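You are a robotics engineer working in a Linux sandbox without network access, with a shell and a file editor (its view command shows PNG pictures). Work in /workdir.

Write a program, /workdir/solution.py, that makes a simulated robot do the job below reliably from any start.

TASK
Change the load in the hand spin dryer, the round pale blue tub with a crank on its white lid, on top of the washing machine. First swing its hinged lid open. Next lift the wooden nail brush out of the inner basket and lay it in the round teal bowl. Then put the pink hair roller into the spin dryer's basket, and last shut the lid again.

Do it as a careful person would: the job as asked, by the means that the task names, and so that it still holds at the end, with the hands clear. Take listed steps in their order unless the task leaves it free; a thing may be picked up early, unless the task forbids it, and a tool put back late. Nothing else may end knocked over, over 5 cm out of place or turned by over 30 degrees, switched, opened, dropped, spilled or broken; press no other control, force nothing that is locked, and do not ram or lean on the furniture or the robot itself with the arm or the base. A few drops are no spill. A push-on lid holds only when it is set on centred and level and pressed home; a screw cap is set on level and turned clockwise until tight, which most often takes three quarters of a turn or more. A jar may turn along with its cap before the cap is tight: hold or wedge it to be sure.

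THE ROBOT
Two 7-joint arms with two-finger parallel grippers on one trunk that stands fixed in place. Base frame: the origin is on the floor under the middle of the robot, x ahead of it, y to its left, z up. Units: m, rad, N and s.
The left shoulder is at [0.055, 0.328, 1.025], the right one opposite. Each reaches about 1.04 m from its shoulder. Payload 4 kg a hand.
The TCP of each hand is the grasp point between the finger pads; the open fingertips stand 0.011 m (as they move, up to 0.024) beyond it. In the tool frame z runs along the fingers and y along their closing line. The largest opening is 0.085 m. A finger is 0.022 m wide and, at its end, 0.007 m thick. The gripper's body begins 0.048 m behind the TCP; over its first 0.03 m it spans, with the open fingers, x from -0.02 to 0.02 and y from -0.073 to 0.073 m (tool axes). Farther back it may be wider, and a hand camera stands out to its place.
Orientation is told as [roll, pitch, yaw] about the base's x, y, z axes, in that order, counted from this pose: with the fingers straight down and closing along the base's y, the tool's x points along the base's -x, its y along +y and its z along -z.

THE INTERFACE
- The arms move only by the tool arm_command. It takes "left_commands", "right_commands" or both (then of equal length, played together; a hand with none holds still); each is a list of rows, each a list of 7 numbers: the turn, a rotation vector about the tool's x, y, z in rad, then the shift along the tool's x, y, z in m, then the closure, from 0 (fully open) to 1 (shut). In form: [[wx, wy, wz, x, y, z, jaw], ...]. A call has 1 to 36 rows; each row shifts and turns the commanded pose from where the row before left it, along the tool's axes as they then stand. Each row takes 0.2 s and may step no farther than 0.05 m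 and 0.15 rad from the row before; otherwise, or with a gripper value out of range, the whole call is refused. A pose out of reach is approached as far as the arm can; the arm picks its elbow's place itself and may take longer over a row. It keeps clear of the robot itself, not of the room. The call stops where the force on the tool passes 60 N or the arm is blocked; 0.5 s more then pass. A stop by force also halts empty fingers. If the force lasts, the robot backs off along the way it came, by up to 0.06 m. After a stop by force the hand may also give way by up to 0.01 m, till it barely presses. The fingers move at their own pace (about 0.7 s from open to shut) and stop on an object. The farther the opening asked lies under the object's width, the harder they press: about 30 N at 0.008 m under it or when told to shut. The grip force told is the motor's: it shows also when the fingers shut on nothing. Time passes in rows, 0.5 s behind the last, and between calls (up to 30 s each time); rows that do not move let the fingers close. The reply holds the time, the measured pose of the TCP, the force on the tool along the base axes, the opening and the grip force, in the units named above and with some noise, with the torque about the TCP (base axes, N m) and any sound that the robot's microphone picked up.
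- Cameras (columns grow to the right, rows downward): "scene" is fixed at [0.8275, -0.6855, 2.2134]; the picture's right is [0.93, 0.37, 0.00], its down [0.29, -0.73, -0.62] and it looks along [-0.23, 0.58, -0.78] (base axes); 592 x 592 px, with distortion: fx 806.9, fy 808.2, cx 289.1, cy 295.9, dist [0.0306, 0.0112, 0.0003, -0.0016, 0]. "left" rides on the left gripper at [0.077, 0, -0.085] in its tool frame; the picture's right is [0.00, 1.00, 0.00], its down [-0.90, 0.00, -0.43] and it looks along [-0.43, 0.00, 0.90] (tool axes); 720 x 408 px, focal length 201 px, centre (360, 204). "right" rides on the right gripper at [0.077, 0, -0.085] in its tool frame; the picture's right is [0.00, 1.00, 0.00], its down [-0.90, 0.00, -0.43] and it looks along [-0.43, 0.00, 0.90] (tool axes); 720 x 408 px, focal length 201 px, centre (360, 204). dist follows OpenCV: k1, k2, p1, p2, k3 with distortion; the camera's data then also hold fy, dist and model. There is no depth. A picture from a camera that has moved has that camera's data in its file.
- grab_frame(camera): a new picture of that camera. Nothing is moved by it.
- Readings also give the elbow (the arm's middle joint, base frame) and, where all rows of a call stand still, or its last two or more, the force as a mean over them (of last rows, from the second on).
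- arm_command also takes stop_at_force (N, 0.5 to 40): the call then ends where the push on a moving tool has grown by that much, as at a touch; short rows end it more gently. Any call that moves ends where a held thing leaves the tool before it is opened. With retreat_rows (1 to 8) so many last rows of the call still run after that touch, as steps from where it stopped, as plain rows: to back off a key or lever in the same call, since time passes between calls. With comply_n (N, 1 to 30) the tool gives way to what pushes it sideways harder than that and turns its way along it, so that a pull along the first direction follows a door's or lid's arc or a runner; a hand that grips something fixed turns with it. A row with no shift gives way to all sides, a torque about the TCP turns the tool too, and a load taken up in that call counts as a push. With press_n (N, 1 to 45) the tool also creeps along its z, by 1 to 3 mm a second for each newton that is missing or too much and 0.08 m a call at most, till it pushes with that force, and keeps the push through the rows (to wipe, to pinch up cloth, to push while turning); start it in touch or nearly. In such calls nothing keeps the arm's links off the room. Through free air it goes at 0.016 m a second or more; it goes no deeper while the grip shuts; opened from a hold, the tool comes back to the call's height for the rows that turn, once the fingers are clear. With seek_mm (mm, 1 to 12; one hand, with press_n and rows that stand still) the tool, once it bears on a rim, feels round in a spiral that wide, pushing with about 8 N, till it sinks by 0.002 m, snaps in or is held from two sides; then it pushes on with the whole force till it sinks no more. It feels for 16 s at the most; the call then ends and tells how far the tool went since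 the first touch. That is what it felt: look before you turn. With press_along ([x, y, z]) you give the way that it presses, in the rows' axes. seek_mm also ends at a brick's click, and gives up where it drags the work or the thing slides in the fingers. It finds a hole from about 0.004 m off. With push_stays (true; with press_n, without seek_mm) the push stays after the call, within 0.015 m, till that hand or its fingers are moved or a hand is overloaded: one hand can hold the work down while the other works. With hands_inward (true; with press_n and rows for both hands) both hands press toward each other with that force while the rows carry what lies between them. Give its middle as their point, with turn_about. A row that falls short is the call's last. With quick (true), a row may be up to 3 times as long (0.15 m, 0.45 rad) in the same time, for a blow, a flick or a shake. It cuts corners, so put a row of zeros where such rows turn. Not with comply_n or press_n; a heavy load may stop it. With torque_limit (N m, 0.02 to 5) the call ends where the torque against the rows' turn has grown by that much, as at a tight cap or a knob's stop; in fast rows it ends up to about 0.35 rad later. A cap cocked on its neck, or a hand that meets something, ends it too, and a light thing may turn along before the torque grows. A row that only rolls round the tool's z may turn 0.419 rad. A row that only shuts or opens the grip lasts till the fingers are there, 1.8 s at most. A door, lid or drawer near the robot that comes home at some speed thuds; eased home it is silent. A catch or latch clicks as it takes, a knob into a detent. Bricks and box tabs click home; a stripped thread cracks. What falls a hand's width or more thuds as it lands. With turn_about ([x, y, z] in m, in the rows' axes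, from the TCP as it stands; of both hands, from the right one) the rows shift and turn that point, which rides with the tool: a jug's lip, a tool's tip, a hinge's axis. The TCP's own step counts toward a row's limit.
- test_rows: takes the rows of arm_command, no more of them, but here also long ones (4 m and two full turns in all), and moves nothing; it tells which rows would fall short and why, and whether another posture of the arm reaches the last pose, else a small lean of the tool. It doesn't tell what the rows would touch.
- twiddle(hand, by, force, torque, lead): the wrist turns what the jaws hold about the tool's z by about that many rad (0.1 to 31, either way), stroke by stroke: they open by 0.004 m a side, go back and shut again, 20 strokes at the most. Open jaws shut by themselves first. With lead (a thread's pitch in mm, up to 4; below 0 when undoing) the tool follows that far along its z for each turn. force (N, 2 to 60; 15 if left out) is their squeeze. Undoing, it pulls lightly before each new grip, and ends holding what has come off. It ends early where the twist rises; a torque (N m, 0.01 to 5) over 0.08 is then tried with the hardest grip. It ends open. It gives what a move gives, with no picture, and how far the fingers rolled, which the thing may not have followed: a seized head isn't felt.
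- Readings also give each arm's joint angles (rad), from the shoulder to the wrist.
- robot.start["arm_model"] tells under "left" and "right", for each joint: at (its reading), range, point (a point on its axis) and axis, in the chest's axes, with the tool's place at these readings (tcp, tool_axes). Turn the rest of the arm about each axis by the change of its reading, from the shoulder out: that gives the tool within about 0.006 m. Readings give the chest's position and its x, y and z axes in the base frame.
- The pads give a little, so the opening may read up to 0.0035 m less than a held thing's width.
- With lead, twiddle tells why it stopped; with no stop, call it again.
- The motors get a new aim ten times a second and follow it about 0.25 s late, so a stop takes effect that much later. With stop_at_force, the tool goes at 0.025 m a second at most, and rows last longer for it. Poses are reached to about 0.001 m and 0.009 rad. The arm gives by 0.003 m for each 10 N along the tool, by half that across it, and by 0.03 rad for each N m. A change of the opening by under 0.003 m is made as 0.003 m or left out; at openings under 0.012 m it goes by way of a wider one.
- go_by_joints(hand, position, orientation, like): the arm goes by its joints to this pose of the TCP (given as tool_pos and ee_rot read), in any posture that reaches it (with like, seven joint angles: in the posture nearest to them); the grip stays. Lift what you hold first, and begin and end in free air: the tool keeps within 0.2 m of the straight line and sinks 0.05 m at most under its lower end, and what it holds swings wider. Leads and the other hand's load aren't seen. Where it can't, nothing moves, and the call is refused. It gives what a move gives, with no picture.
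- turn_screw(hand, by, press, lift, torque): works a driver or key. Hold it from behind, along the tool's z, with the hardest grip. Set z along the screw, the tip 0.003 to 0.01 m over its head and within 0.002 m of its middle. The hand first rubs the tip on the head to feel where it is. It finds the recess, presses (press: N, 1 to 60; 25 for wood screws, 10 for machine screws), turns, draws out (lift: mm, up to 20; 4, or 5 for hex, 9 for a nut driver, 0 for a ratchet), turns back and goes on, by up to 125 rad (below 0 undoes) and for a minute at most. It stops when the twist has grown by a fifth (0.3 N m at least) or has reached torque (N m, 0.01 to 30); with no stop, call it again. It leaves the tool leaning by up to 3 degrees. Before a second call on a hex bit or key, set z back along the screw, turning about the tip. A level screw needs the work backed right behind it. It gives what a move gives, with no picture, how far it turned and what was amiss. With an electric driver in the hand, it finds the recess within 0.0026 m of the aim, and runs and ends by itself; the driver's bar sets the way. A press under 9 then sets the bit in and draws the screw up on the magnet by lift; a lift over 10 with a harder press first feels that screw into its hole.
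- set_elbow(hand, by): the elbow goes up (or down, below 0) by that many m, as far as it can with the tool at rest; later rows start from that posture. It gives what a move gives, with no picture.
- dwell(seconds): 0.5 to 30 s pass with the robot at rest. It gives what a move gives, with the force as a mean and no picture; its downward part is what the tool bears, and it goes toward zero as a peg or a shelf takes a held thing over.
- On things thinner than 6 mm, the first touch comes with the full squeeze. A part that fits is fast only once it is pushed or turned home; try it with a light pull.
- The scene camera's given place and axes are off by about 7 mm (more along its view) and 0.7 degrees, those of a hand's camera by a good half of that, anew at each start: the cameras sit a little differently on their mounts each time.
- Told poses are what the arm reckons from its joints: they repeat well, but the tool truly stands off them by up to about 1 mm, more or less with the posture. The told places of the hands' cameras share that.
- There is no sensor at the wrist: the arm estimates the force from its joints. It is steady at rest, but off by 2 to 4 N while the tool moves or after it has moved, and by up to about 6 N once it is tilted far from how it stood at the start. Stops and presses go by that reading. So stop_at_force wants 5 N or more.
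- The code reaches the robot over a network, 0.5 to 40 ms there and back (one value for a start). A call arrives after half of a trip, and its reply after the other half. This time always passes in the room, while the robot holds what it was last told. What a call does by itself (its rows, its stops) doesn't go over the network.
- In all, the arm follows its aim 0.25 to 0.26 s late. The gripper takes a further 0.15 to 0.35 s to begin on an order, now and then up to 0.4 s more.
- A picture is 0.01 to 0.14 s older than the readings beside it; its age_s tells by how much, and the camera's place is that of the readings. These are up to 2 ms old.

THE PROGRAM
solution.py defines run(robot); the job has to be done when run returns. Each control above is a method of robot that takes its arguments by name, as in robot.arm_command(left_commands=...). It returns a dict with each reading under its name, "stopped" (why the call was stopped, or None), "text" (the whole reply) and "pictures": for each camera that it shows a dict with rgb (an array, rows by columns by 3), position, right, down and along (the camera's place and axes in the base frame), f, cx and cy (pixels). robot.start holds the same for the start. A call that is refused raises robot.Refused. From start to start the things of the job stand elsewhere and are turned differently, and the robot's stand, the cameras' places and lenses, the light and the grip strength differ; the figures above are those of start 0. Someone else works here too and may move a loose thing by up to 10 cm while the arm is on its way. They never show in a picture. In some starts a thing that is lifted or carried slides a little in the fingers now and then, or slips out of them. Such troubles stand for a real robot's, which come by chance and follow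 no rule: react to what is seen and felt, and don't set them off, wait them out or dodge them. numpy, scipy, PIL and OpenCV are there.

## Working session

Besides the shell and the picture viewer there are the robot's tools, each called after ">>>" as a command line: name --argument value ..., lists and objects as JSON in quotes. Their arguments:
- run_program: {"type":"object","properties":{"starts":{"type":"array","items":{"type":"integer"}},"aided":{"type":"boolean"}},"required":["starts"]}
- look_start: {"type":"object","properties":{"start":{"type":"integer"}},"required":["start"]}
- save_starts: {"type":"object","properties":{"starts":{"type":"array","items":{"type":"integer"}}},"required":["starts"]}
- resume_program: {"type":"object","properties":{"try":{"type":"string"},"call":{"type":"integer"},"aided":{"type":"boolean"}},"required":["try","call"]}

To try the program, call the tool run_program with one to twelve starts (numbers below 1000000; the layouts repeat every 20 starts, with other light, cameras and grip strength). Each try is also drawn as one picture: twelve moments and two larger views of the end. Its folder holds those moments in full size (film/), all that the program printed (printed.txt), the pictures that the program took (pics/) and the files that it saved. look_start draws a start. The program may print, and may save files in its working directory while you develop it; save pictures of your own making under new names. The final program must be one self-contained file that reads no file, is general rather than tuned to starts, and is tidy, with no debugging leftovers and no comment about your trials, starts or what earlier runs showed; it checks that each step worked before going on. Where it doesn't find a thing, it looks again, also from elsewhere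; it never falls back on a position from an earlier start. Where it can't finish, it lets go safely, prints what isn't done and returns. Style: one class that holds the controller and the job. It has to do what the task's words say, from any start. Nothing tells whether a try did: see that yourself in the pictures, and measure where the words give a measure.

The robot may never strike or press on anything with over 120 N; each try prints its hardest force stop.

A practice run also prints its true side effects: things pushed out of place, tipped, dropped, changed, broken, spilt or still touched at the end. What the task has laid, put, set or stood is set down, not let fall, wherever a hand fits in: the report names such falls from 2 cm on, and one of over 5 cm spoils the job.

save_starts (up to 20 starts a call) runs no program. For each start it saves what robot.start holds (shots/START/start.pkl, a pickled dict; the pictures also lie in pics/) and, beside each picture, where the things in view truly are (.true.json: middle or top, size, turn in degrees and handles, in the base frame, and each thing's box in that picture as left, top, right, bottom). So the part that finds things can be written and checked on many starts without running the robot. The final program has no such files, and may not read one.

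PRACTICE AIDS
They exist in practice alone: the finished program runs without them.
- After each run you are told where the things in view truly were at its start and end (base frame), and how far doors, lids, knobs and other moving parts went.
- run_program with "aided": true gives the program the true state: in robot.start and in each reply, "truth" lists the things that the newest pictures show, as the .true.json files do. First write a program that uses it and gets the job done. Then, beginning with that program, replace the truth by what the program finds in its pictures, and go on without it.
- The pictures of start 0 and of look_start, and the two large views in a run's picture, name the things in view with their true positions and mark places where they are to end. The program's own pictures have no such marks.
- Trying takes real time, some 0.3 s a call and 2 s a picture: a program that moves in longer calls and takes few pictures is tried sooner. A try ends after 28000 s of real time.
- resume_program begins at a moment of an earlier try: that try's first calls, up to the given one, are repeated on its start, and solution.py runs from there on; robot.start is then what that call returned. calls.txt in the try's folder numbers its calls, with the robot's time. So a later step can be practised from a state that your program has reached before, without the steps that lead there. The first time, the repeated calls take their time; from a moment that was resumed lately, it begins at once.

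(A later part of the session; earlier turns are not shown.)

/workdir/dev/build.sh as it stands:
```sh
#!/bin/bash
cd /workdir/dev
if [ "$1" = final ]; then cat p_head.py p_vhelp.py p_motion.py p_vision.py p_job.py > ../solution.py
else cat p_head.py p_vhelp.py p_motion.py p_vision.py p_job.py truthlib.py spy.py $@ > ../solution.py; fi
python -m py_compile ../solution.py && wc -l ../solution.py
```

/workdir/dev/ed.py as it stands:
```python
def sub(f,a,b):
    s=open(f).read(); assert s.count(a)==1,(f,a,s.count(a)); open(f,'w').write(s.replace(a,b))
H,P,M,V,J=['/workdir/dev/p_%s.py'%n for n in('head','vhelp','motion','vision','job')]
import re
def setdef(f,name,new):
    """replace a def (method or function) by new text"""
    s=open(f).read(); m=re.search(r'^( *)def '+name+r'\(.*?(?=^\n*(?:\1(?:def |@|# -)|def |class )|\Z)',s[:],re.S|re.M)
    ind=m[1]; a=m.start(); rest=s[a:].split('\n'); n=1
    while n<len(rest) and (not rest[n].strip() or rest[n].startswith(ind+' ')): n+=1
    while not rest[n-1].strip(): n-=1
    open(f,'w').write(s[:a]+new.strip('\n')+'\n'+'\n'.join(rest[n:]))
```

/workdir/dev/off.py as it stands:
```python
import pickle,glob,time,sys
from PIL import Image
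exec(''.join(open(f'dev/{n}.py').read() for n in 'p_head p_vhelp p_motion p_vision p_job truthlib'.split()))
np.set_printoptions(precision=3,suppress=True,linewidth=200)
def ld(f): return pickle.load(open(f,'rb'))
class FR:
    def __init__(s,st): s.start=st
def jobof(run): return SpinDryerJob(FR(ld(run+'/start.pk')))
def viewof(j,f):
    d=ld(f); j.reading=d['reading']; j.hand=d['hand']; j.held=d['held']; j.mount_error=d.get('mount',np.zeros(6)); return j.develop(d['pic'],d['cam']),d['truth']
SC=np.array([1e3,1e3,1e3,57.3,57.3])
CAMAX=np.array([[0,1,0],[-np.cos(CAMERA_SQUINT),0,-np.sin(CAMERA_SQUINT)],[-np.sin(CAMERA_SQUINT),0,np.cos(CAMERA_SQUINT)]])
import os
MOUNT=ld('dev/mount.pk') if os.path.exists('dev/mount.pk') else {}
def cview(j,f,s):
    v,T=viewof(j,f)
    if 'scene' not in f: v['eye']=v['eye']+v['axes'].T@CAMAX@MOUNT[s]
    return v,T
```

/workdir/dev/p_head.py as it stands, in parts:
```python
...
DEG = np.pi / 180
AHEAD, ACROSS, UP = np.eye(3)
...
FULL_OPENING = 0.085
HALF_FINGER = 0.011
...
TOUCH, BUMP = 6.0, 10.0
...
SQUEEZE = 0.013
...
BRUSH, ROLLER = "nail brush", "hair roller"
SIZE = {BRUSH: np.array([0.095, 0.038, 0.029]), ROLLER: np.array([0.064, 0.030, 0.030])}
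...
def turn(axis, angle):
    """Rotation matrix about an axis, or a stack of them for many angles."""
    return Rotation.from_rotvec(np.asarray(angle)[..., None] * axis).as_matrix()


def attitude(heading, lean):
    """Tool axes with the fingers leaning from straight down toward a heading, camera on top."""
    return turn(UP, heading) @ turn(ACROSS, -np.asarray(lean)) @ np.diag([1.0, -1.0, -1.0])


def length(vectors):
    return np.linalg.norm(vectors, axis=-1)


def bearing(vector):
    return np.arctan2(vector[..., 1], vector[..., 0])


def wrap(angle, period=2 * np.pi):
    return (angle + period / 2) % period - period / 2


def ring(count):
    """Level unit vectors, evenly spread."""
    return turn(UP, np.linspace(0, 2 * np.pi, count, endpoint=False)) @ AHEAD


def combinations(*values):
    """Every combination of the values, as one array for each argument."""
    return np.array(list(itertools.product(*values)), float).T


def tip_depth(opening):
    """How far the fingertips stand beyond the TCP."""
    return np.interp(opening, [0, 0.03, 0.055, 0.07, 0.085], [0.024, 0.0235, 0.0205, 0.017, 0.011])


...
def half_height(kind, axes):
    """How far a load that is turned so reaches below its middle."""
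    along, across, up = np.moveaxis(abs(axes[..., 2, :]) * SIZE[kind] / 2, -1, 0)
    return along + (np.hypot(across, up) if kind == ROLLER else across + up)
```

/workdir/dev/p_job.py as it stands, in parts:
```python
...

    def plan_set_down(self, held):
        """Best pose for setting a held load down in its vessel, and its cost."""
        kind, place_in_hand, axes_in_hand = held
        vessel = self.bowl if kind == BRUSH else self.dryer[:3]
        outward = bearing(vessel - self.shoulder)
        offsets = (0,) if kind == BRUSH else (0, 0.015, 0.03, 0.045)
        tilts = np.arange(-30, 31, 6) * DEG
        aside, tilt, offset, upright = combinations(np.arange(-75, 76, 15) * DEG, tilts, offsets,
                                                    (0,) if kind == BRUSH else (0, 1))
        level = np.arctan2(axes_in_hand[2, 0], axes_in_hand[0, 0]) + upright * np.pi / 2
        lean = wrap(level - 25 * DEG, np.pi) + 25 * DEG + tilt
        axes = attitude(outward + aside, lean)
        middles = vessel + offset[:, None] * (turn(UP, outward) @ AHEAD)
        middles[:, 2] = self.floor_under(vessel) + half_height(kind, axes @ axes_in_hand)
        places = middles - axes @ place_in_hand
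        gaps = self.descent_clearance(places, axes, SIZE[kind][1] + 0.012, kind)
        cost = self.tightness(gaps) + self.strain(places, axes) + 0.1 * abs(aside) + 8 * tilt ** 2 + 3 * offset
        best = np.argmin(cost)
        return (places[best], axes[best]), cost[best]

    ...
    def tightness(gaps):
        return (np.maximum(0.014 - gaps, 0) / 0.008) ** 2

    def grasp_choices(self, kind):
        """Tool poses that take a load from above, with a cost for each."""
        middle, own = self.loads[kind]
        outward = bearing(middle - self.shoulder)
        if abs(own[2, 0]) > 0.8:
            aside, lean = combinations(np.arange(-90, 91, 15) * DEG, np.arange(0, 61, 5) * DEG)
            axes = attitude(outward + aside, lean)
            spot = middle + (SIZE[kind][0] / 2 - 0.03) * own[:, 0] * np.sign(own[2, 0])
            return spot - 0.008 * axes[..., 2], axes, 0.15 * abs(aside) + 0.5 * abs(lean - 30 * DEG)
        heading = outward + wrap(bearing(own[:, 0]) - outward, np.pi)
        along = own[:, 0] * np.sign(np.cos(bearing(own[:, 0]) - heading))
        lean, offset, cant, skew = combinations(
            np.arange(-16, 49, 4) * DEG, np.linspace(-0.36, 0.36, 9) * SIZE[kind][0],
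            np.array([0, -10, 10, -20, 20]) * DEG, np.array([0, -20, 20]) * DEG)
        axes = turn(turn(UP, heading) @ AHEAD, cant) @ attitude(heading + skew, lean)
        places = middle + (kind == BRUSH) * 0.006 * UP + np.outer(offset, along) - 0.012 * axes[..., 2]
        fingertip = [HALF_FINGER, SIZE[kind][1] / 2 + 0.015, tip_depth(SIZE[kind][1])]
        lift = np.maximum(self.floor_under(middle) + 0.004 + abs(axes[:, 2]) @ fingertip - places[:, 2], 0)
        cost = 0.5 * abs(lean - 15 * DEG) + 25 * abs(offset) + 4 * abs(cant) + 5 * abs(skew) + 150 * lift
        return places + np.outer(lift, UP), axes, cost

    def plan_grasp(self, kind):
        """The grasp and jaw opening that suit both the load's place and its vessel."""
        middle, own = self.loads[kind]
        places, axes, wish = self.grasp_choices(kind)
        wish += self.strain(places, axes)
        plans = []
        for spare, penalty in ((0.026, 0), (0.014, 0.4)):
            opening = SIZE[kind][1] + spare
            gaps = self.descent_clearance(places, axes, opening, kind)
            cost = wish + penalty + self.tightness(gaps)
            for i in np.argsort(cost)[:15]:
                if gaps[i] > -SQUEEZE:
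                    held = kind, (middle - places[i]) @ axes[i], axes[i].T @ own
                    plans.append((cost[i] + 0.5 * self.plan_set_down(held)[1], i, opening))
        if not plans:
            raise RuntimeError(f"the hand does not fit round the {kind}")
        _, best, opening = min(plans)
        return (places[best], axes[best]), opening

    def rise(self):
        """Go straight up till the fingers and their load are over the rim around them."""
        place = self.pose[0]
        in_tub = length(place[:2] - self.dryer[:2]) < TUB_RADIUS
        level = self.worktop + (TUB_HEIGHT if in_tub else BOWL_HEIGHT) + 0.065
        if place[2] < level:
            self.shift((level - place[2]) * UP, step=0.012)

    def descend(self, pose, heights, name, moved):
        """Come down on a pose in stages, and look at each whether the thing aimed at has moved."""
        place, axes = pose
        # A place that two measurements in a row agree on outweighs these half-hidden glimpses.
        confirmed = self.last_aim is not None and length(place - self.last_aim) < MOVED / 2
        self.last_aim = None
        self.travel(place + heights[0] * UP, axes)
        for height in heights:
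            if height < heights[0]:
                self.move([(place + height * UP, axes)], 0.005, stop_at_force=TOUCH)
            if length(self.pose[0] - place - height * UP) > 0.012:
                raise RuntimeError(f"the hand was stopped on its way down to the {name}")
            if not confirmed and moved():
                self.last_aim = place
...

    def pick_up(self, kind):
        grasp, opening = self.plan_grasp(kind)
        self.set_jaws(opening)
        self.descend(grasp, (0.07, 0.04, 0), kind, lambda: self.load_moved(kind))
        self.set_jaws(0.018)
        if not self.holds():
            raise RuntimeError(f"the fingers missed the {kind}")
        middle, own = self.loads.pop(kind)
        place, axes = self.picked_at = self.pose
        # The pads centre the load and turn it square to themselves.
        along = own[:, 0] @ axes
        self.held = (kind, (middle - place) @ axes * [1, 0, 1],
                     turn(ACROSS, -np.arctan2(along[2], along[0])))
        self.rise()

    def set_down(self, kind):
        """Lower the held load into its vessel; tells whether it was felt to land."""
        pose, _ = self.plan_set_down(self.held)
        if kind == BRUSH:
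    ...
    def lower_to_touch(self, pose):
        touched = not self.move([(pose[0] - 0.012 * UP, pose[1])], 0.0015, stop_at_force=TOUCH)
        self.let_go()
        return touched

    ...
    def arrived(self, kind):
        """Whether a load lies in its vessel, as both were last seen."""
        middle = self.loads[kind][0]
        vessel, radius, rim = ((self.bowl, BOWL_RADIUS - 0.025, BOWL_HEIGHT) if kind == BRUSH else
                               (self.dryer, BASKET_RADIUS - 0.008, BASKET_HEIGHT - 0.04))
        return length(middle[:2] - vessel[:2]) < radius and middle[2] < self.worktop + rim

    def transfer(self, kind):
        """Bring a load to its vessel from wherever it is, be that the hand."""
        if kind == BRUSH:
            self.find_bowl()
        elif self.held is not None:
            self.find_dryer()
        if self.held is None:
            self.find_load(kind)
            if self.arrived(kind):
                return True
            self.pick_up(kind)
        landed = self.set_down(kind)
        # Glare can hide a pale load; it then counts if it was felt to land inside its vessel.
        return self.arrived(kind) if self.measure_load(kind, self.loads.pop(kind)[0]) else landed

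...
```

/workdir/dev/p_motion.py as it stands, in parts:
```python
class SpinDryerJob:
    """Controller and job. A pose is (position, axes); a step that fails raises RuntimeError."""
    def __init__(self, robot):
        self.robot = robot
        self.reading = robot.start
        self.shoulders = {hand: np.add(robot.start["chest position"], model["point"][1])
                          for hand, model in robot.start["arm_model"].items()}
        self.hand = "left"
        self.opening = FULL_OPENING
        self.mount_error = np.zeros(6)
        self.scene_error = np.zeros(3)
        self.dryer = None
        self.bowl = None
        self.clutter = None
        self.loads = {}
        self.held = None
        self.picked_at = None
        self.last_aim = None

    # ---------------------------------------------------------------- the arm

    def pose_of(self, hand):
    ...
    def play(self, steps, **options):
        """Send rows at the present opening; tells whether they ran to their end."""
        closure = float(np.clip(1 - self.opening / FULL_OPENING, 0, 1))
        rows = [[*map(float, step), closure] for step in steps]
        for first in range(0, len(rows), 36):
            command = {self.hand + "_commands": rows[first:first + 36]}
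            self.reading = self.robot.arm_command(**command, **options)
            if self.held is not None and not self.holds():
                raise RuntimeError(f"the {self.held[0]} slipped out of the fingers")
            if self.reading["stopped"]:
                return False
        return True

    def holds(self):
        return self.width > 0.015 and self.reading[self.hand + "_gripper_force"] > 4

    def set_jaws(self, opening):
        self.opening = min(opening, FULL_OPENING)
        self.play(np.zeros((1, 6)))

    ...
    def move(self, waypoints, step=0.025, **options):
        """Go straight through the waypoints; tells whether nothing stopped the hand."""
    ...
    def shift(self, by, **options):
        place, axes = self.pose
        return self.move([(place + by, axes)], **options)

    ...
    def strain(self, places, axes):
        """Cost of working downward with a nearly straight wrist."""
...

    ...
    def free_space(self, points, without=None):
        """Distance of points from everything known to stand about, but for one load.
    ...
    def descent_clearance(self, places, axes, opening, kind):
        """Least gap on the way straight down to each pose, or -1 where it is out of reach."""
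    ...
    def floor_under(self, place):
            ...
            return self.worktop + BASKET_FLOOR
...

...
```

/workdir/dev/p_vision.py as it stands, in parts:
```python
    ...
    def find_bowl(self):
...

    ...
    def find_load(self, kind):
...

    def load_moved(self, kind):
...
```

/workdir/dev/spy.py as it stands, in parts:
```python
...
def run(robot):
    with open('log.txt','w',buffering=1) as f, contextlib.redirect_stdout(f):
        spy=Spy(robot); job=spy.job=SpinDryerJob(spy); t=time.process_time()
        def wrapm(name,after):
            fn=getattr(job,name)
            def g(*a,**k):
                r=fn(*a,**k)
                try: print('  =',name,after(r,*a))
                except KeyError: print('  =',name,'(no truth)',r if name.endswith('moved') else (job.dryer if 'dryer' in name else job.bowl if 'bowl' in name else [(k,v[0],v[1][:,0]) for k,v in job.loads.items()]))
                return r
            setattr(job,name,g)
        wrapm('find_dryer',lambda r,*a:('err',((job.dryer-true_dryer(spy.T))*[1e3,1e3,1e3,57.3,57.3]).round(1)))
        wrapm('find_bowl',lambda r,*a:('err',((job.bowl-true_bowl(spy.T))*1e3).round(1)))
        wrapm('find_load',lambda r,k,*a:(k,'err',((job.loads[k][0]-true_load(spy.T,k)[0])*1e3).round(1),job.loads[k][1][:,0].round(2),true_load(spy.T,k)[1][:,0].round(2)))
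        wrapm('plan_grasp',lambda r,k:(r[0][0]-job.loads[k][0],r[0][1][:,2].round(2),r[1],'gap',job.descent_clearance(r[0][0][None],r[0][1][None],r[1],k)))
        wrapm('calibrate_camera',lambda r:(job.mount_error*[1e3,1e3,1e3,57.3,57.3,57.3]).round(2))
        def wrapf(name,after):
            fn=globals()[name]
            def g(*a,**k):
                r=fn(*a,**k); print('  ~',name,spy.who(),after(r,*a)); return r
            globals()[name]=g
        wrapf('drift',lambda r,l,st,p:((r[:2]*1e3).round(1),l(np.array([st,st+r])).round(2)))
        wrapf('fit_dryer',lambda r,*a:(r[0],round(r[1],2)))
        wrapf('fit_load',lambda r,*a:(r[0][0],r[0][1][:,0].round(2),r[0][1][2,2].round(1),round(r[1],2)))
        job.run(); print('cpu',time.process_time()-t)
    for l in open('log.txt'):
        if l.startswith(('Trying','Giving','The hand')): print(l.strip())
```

```bash
cd /workdir && cat > dev/t19.py <<'E'
exec(open('/workdir/dev/off.py').read())
for n,d,b in (('017_start49',[0.808,0.175,0.846,-0.05,94*DEG],[0.596,-0.093]),('017_start48',[0.903,0.217,0.857,0.05,94*DEG],[0.681,-0.088])):
    j=jobof('runs/'+n); j.dryer=np.array(d); j.hand='right' if '22' in n else 'left'; j.bowl=np.array([*b,d[2]])
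    print(n,length((j.dryer[:3]-j.shoulder)[:2]))
    for kind in (ROLLER,BRUSH):
     for extra in (0,0.02):
      for yaw in (0,45,90,135):
        o=[]
        for a in range(120,280,30):
            u=turn(UP,a*DEG)@AHEAD; ax=turn(UP,(a+yaw)*DEG)
            r=0.113+extra+abs(u@ax)@SIZE[kind]/2
            j.loads={kind:(j.dryer[:3]+r*u+0.015*UP,ax)}
            try:
                (p,x),op=j.plan_grasp(kind); o.append('%4.0f'%(1e3*j.descent_clearance(p[None],x[None],op,kind)[0]))
            except RuntimeError: o.append('   X')
        print(kind,extra,'%3d'%yaw,''.join(o))
E
python dev/t19.py
```

```text
017_start49 0.7585521076366475
hair roller 0   0   15  10  10  14  15 -11
hair roller 0  45   10  10  13   7   4 -11
hair roller 0  90    X   X   X   X   X   X
hair roller 0 135    7  13  10  13  10   8
hair roller 0.02   0   17  12  12  17  16 -12
hair roller 0.02  45   11  11  14  12  13  -5
hair roller 0.02  90   -2  -2  -2  -2  -1  -2
hair roller 0.02 135   12  14  11  11  14  11
nail brush 0   0   20  10  10  12  14 -11
nail brush 0  45   12  12  13  15  13  -7
nail brush 0  90    X   X   X   X   X   X
nail brush 0 135   15  13  12  12  13   9
nail brush 0.02   0   13  12  12  13  15 -11
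nail brush 0.02  45   16  11  16  13  11   1
nail brush 0.02  90    2   1   1   3   1   1
nail brush 0.02 135   13  16  11  11  16  12
017_start48 0.8452597825520861
hair roller 0   0   15  12  12  12  14   X
hair roller 0  45    8   8   8  12   2   X
hair roller 0  90    X   X   X   X   X   X
hair roller 0 135   14   8   8   8   8   7
hair roller 0.02   0   17  13  13  17  17   X
hair roller 0.02  45   17  11  14  17  12  -7
hair roller 0.02  90   -2  -2  -2  -2  -2  -3
hair roller 0.02 135   12  14  17  11  14   7
nail brush 0   0   20  10  10  20  19   X
nail brush 0  45   13  13  13  13  12  -6
nail brush 0  90    X   X   X   X   X   X
nail brush 0 135   15  13  13  13  13  12
nail brush 0.02   0   13  13  13  13  17   X
nail brush 0.02  45   21  16  21  15  10  -2
nail brush 0.02  90    1   1   1   1   1   1
nail brush 0.02 135   15  21  21  16  21  13
```

```bash
cd /workdir && rm -rf dev/bak2 && mkdir dev/bak2 && cp dev/p_*.py dev/bak2/ && python - <<'E'
exec(open('dev/ed.py').read())
setdef(J,'plan_set_down','''
    def plan_set_down(self, held):
        """Best pose for setting a held load down in its vessel, and its cost."""
        kind, place_in_hand, axes_in_hand = held
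        vessel = self.bowl if kind == BRUSH else self.dryer[:3]
        outward = bearing(vessel - self.shoulder)
        aside, lean, offset = combinations(np.arange(-75, 76, 15) * DEG, np.arange(-16, 65, 4) * DEG,
                                           (0,) if kind == BRUSH else (0, 0.015, 0.03, 0.045))
        axes = attitude(outward + aside, lean)
        own = axes @ axes_in_hand
        tilt = wrap(np.arcsin(own[:, 2, 0].clip(-1, 1)), np.pi if kind == BRUSH else np.pi / 2)
        middles = vessel + offset[:, None] * (turn(UP, outward) @ AHEAD)
        middles[:, 2] = self.floor_under(vessel) + half_height(kind, own)
        places = middles - axes @ place_in_hand
        gaps = self.descent_clearance(places, axes, abs(axes_in_hand[1]) @ SIZE[kind] + 0.012, kind)
        cost = self.tightness(gaps) + self.strain(places, axes) + 0.1 * abs(aside) + 8 * tilt ** 2 + 3 * offset
        best = np.argmin(cost)
        return (places[best], axes[best]), cost[best]
''')
setdef(J,'grasp_choices','''
    def grasp_choices(self, kind, span):
        """Tool poses that take a load from above across its width or length, with a cost for each."""
        middle, own = self.loads[kind]
        outward = bearing(middle - self.shoulder)
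        if abs(own[2, 0]) > 0.8:
            aside, lean = combinations(np.arange(-90, 91, 15) * DEG, np.arange(0, 61, 4) * DEG)
            axes = attitude(outward + aside, lean)
            spot = middle + (SIZE[kind][0] / 2 - 0.03) * own[:, 0] * np.sign(own[2, 0])
            return spot - 0.008 * axes[..., 2], axes, 0.15 * abs(aside) + 0.5 * abs(lean - 28 * DEG)
        endwise = span == SIZE[kind][0]
        heading = outward + wrap(bearing(own[:, 0]) + endwise * np.pi / 2 - outward, np.pi)
        lean, offset, cant, skew = combinations(
            np.arange(-16, 49, 4) * DEG, [0] if endwise else np.linspace(-0.36, 0.36, 9) * SIZE[kind][0],
            np.array([0, -10, 10, -20, 20]) * DEG, np.array([0] if endwise else [0, -20, 20]) * DEG)
        axes = turn(turn(UP, heading) @ AHEAD, cant) @ attitude(heading + skew, lean)
        spots = middle + (kind == BRUSH) * 0.006 * UP + np.outer(offset, own[:, 0])
        places = spots - (tip_depth(span) - 0.011) * axes[..., 2]
        fingertip = [HALF_FINGER, span / 2 + 0.015, tip_depth(span)]
        lift = np.maximum(self.floor_under(middle) + 0.004 + abs(axes[:, 2]) @ fingertip - places[:, 2], 0)
        cost = 0.5 * abs(lean - 15 * DEG) + 25 * abs(offset) + 4 * abs(cant) + 5 * abs(skew) + 150 * lift
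        return places + np.outer(lift, UP), axes, cost + 2 * endwise

    def in_hand(self, kind, place, axes):
        """A load and its pose in the tool frame, once the pads have centred and squared it."""
        middle, own = self.loads[kind]
        x, y, z = own[:, 0] @ axes
        squared = turn(UP, np.pi / 2) if abs(y) > 0.75 else turn(ACROSS, -np.arctan2(z, x))
        return kind, (middle - place) @ axes * [1, 0, 1], squared
''')
setdef(J,'plan_grasp','''
    def plan_grasp(self, kind):
        """The grasp that suits both a load's place and its vessel, its jaw opening and its least gap."""
        lying_roller = kind == ROLLER and abs(self.loads[kind][1][2, 0]) < 0.3
        plans = [(np.inf, None, None, -SQUEEZE)]
        for span, (spare, penalty) in itertools.product(SIZE[kind][0 if lying_roller else 1:2],
                                                        ((0.026, 0), (0.014, 0.4))):
            places, axes, wish = self.grasp_choices(kind, span)
            opening = min(span + spare, FULL_OPENING)
            gaps = self.descent_clearance(places, axes, opening, kind)
            cost = wish + penalty + self.strain(places, axes) + self.tightness(gaps)
            for i in np.argsort(cost)[:12]:
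                if gaps[i] > -SQUEEZE:
                    _, later = self.plan_set_down(self.in_hand(kind, places[i], axes[i]))
                    plans.append((cost[i] + 0.5 * later, (places[i], axes[i]), opening, gaps[i]))
        return min(plans, key=lambda plan: plan[0])[1:]

    def slide(self, kind, by):
        """Put the shut fingertips on top of a load and slide it along its floor."""
        middle, own = self.loads[kind]
        aside, lean, offset = combinations(np.arange(-45, 46, 15) * DEG, np.arange(0, 49, 4) * DEG,
                                           np.linspace(-0.36, 0.36, 9) * SIZE[kind][0])
        axes = attitude(bearing(middle - self.shoulder) + aside, lean)
        spots = middle + half_height(kind, own) * UP + np.outer(offset, own[:, 0] * [1, 1, 0])
        places = spots - axes @ [-HALF_FINGER, 0, tip_depth(0)]
        gaps = np.minimum(*[self.descent_clearance(ends, axes, 0, kind) for ends in (places, places + by)])
        best = np.argmin(self.tightness(gaps) + self.strain(places, axes) + 50 * abs(offset))
        if gaps[best] < -SQUEEZE:
            raise RuntimeError(f"the hand cannot get at the {kind}")
        place, axes = places[best], axes[best]
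        self.set_jaws(0)
        self.descend((place, axes), (0.06, 0.015), kind, lambda: False)
        if not self.move([(place - 0.01 * UP, axes)], 0.0015, stop_at_force=TOUCH):
            self.shift(by, step=0.003, press_n=TOUCH, press_along=(-UP @ axes).tolist())
        self.rise()

    def way_into_the_open(self, kind):
        """The short level shift of a load that leaves the most room for the hand above it."""
        middle = self.loads[kind][0]
        over = middle + 0.08 * UP - 0.02 * turn(UP, bearing(middle - self.shoulder)) @ AHEAD
        shifts = 0.03 * ring(16)
        return shifts[np.argmax(self.free_space(over + shifts, kind))]
''')
setdef(J,'pick_up','''
    def pick_up(self, kind):
        grasp, opening, gap = self.plan_grasp(kind)
        # Where there is no room round a load, sliding it out and squeezing in are tried by turns.
        self.slid = grasp is None or (gap < -0.003 and not self.slid)
        if self.slid:
            self.slide(kind, self.way_into_the_open(kind))
            raise RuntimeError(f"the {kind} had to be slid into the open")
        self.set_jaws(opening)
        self.descend(grasp, (0.07, 0.04, 0), kind, lambda: self.load_moved(kind))
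        self.set_jaws(0.018)
        if not self.holds():
            raise RuntimeError(f"the fingers missed the {kind}")
        self.picked_at = self.pose
        self.held = self.in_hand(kind, *self.pose)
        del self.loads[kind]
        self.rise()
''')
sub(J,'''            if self.arrived(kind):
                return True
            self.pick_up(kind)
''','''            # A load that has only fallen into its vessel is taken up once more and laid down.
            if self.arrived(kind) and not self.slipped:
                return True
            self.slipped = False
            self.pick_up(kind)
''')
sub(M,'''            if self.held is not None and not self.holds():
''','''            if self.held is not None and not self.holds():
                self.slipped = True
''')
sub(M,'''        self.last_aim = None
''','''        self.last_aim = None
        self.slipped = False
        self.slid = False
''')
sub('dev/spy.py',"(r[0][0]-job.loads[k][0],r[0][1][:,2].round(2),r[1],'gap',job.descent_clearance(r[0][0][None],r[0][1][None],r[1],k))","(r[0] and (r[0][0]-job.loads[k][0],r[0][1][:,2].round(2)),r[1],'gap',np.array([r[2]]))")
E
sed -i "s/(p,x),op=j.plan_grasp(kind); o.append('%4.0f'%(1e3\*j.descent_clearance(p\[None\],x\[None\],op,kind)\[0\]))/g,op,gap=j.plan_grasp(kind); o.append('%4.0f'%(1e3*gap)+('e' if g and op>0.07 else ' '))/; s/for kind in (ROLLER,BRUSH)/for kind in (ROLLER,)/" dev/t19.py; time python dev/t19.py
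```

```text
017_start49 0.7585521076366475
hair roller 0   0   15   10   10   14   15  -11 
hair roller 0  45   10   10   13   12    4  -11 
hair roller 0  90    6e   5e   5e   6e   6e -13 
hair roller 0 135   10   13   10   13   10    8 
hair roller 0.02   0   17   12   12   17   16   -9e
hair roller 0.02  45   11   11   14   12   13   -5 
hair roller 0.02  90   16e  16e  16e  16e  17e  -2 
hair roller 0.02 135   12   14   11   11   14   11 
017_start48 0.8452597825520861
hair roller 0   0   15   15   12   15   10  -13 
hair roller 0  45    8    8    8   12    2  -13 
hair roller 0  90    6e   6e   5e   6e   5e -13 
hair roller 0 135   14    8    8    8    8   12 
hair roller 0.02   0   17   17   17   17   17  -10e
hair roller 0.02  45   14   14   14   12    7e  -7 
hair roller 0.02  90   16e  16e  16e  16e  13e  -2 
hair roller 0.02 135   12   14   14   14   14   12 
real	2m22.402s
user	2m19.241s
sys	0m1.714s
```

```bash
cd /workdir && cat > dev/x_test.py <<'E'

_transfer=SpinDryerJob.transfer; _done=set()
def transfer(j,kind):
    if kind not in _done:
        _done.add(kind); far=j.dryer[0]>0.87
        try:
            if kind==BRUSH:
                j.find_bowl()
                a=[90,130,180,240][int(j.mount_error[0]*1e7)%4]; print('Trying direction',a)
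                j.find_load(kind); j.slide(kind,turn(UP,a*DEG)@AHEAD*{90:0.06,130:0.042,180:0.04,240:0.045}[a])
            elif not far:
                j.find_load(kind); m,own=j.loads[kind]; ax=attitude(-80*DEG,60*DEG); p=m+0.012*UP-0.008*ax[:,2]
                j.set_jaws(0.056); j.descend((p,ax),(0.07,0),kind,lambda:False); j.set_jaws(0.018)
                j.picked_at=j.pose; j.held=j.in_hand(kind,*j.pose); del j.loads[kind]; j.rise()
                ax=attitude(-80*DEG,-30*DEG); u=turn(UP,190*DEG)@AHEAD; m=j.dryer[:3]+0.185*u+0.016*UP; pose=(m-ax@j.held[1],ax)
                j.descend(pose,(0.07,0.02),kind,lambda:False); j.lower_to_touch(pose); j.loads.pop(kind)
                j.set_jaws(0.02); ax=attitude(10*DEG,40*DEG); p=j.dryer[:3]+0.235*u+0.034*UP
                j.descend((p,ax),(0.07,0),kind,lambda:False); j.shift(-0.08*u,step=0.003,stop_at_force=6); j.shift(0.03*u); j.rise()
        except RuntimeError as e: print('Trying PRE',e); raise
    return _transfer(j,kind)
SpinDryerJob.transfer=transfer
E
dev/build.sh dev x_test.py 2>&1 | tail -1; dev/build.sh x_test.py
```

```text
1341 ../solution.py
1341 ../solution.py
```

>>> run_program --starts '[88,108,81]' --aided true

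```text
start 88: the program ran to its end; ended at 282 s after 142 calls; force stops 0; side effects: none; picture: runs/019_start88/film.png
truly, at the start (base frame, m): hand spin dryer lid middle [0.901, 0.216, 1.037], turned to -0.0 degrees (shut 0.0, open 100.0); mixing bowl middle [0.681, -0.088, 0.89], turned -140.0 degrees; hair roller middle [0.671, 0.048, 0.891], turned 153.0 degrees; tumble dryer program dial middle [0.556, -0.519, 0.786], turned to -0.0 degrees (shut 0.0, open 315.0); washing machine soap drawer middle [0.623, 0.296, 0.779], slid to 0.0 (shut 0.0, open 0.2); tumble dryer water tank middle [0.629, -0.332, 0.778], slid to 0.0 (shut 0.0, open 0.2); washing machine program dial middle [0.542, 0.111, 0.786], turned to -0.0 degrees (shut 0.0, open 315.0); face cloth middle [0.732, -0.374, 0.865], its own corners [[0.683, -0.488, 0.863], [0.687, -0.488, 0.869], [0.677, -0.268, 0.868], [0.673, -0.269, 0.862]], 53% lying open
truly, at the end (base frame, m): hand spin dryer lid middle [0.901, 0.217, 1.037], turned to -0.0 degrees (shut 0.0, open 100.0); nail brush middle [0.683, -0.084, 0.879], turned -78.0 degrees; mixing bowl middle [0.681, -0.088, 0.89], turned -140.0 degrees; spin dryer crank middle [0.866, 0.215, 1.062], turned to 0.0 degrees (shut 0.0, open 360.0); tumble dryer program dial middle [0.556, -0.519, 0.786], turned to -0.0 degrees (shut 0.0, open 315.0); tumble dryer water tank middle [0.629, -0.332, 0.778], slid to 0.0 (shut 0.0, open 0.2); face cloth middle [0.732, -0.374, 0.865], its own corners [[0.683, -0.488, 0.863], [0.687, -0.488, 0.869], [0.677, -0.268, 0.868], [0.673, -0.269, 0.862]], 53% lying open
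truly, parts that move: hand spin dryer lid turns from 0 (shut) to 100 (open) degrees: -0 at the start, -0 to 93.7 on the way, -0 at the end; tumble dryer program dial turns from 0 (shut) to 315 (open) degrees: -0 at the start, -0 to -0 on the way, -0 at the end; washing machine soap drawer slides from 0 (shut) to 200 (open) mm: 0 at the start, 0 to 0 on the way, 0 at the end; tumble dryer water tank slides from 0 (shut) to 200 (open) mm: 0 at the start, 0 to 0 on the way, 0 at the end; washing machine program dial turns from 0 (shut) to 315 (open) degrees: -0 at the start, -0 to -0 on the way, -0 at the end; spin dryer crank turns from 0 (shut) to 360 (open) degrees: 0 at the start, 0 to 0 on the way, 0 at the end; spin dryer basket turns from 0 (shut) to 360 (open) degrees: -0 at the start, -0 to -0 on the way, -0 at the end; spin dryer basket turns from 0 (shut) to 360 (open) degrees: -0 at the start, -0.8 to 0.1 on the way, -0.7 at the end
Trying direction 90
Trying PRE the hand cannot get at the nail brush
Trying again: the hand cannot get at the nail brush.

start 108: the program ran to its end; ended at 275 s after 143 calls; force stops 0; side effects: none; picture: runs/019_start108/film.png
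truly, at the start (base frame, m): hand spin dryer lid middle [0.901, 0.216, 1.036], turned to -0.0 degrees (shut 0.0, open 100.0); mixing bowl middle [0.681, -0.088, 0.888], turned -140.0 degrees; hair roller middle [0.671, 0.048, 0.89], turned 153.0 degrees; tumble dryer program dial middle [0.556, -0.519, 0.785], turned to -0.0 degrees (shut 0.0, open 315.0); washing machine soap drawer middle [0.623, 0.296, 0.778], slid to 0.0 (shut 0.0, open 0.2); tumble dryer water tank middle [0.629, -0.332, 0.777], slid to 0.0 (shut 0.0, open 0.2); washing machine program dial middle [0.542, 0.111, 0.785], turned to -0.0 degrees (shut 0.0, open 315.0); face cloth middle [0.732, -0.374, 0.864], its own corners [[0.683, -0.488, 0.861], [0.687, -0.488, 0.868], [0.677, -0.268, 0.867], [0.673, -0.269, 0.861]], 53% lying open
truly, at the end (base frame, m): hand spin dryer lid middle [0.896, 0.215, 1.036], turned to -0.0 degrees (shut 0.0, open 100.0); nail brush middle [0.679, -0.088, 0.878], turned 26.0 degrees; mixing bowl middle [0.681, -0.088, 0.888], turned -140.0 degrees; spin dryer crank middle [0.862, 0.213, 1.061], turned to 0.0 degrees (shut 0.0, open 360.0); tumble dryer program dial middle [0.556, -0.519, 0.785], turned to -0.0 degrees (shut 0.0, open 315.0); tumble dryer water tank middle [0.629, -0.332, 0.777], slid to 0.0 (shut 0.0, open 0.2); face cloth middle [0.732, -0.374, 0.864], its own corners [[0.683, -0.488, 0.861], [0.687, -0.488, 0.868], [0.677, -0.268, 0.867], [0.673, -0.269, 0.861]], 53% lying open
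truly, parts that move: hand spin dryer lid turns from 0 (shut) to 100 (open) degrees: -0 at the start, -0 to 94.1 on the way, -0 at the end; tumble dryer program dial turns from 0 (shut) to 315 (open) degrees: -0 at the start, -0 to -0 on the way, -0 at the end; washing machine soap drawer slides from 0 (shut) to 200 (open) mm: 0 at the start, 0 to 0 on the way, 0 at the end; tumble dryer water tank slides from 0 (shut) to 200 (open) mm: 0 at the start, 0 to 0 on the way, 0 at the end; washing machine program dial turns from 0 (shut) to 315 (open) degrees: -0 at the start, -0 to -0 on the way, -0 at the end; spin dryer crank turns from 0 (shut) to 360 (open) degrees: 0 at the start, 0 to 0 on the way, 0 at the end; spin dryer basket turns from 0 (shut) to 360 (open) degrees: -0 at the start, -0 to 1 on the way, 0.7 at the end; spin dryer basket turns from 0 (shut) to 360 (open) degrees: -0 at the start, -0 to 1 on the way, 0.5 at the end
Trying direction 90
Trying PRE the hand cannot get at the nail brush
Trying again: the hand cannot get at the nail brush.

start 81: the program ran to its end; ended at 431 s after 215 calls; force stops 0; side effects: none; picture: runs/019_start81/film.png
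truly, at the start (base frame, m): hand spin dryer lid middle [0.761, 0.207, 1.038], turned to -0.0 degrees (shut 0.0, open 100.0); mixing bowl middle [0.556, -0.064, 0.89], turned -3.0 degrees; hair roller middle [0.53, 0.286, 0.891], turned 63.0 degrees; spin dryer crank middle [0.726, 0.209, 1.062], turned to 0.0 degrees (shut 0.0, open 360.0); face cloth middle [0.634, -0.418, 0.865], its own corners [[0.574, -0.526, 0.863], [0.578, -0.526, 0.869], [0.59, -0.306, 0.868], [0.586, -0.307, 0.862]], 53% lying open; tumble dryer water tank middle [0.536, -0.365, 0.778], slid to 0.0 (shut 0.0, open 0.2); tumble dryer program dial middle [0.445, -0.544, 0.786], turned to -0.0 degrees (shut 0.0, open 315.0); washing machine start button middle [0.49, -0.176, 0.77], slid to -0.0 (shut 0.0, open 0.002); washing machine soap drawer middle [0.593, 0.26, 0.779], slid to 0.0 (shut 0.0, open 0.2); washing machine program dial middle [0.493, 0.084, 0.786], turned to -0.0 degrees (shut 0.0, open 315.0)
truly, at the end (base frame, m): hand spin dryer lid middle [0.777, 0.21, 1.038], turned to -0.0 degrees (shut 0.0, open 100.0); nail brush middle [0.551, -0.061, 0.879], turned -38.0 degrees; mixing bowl middle [0.555, -0.064, 0.89], turned -3.0 degrees; spin dryer crank middle [0.742, 0.212, 1.062], turned to 0.0 degrees (shut 0.0, open 360.0); face cloth middle [0.634, -0.418, 0.865], its own corners [[0.574, -0.526, 0.863], [0.578, -0.526, 0.869], [0.59, -0.306, 0.868], [0.586, -0.307, 0.862]], 53% lying open; tumble dryer water tank middle [0.536, -0.365, 0.778], slid to 0.0 (shut 0.0, open 0.2); tumble dryer program dial middle [0.445, -0.544, 0.786], turned to -0.0 degrees (shut 0.0, open 315.0); hand spin dryer middle [0.777, 0.21, 0.945], turned -93.0 degrees
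truly, parts that move: hand spin dryer lid turns from 0 (shut) to 100 (open) degrees: -0 at the start, -0 to 94 on the way, -0 at the end; spin dryer crank turns from 0 (shut) to 360 (open) degrees: 0 at the start, 0 to 0 on the way, 0 at the end; tumble dryer water tank slides from 0 (shut) to 200 (open) mm: 0 at the start, 0 to 0 on the way, 0 at the end; tumble dryer program dial turns from 0 (shut) to 315 (open) degrees: -0 at the start, -0 to -0 on the way, -0 at the end; washing machine start button slides from 0 (shut) to 2 (open) mm: -0 at the start, -0 to -0 on the way, -0 at the end; washing machine soap drawer slides from 0 (shut) to 200 (open) mm: 0 at the start, 0 to 0 on the way, 0 at the end; washing machine program dial turns from 0 (shut) to 315 (open) degrees: -0 at the start, -0 to -0 on the way, -0 at the end; spin dryer basket turns from 0 (shut) to 360 (open) degrees: -0 at the start, -0 to -0 on the way, -0 at the end
Trying direction 180
Trying again: the hair roller slipped out of the fingers.
Trying again: the hair roller slipped out of the fingers.
Trying again: the spin dryer has moved.
```

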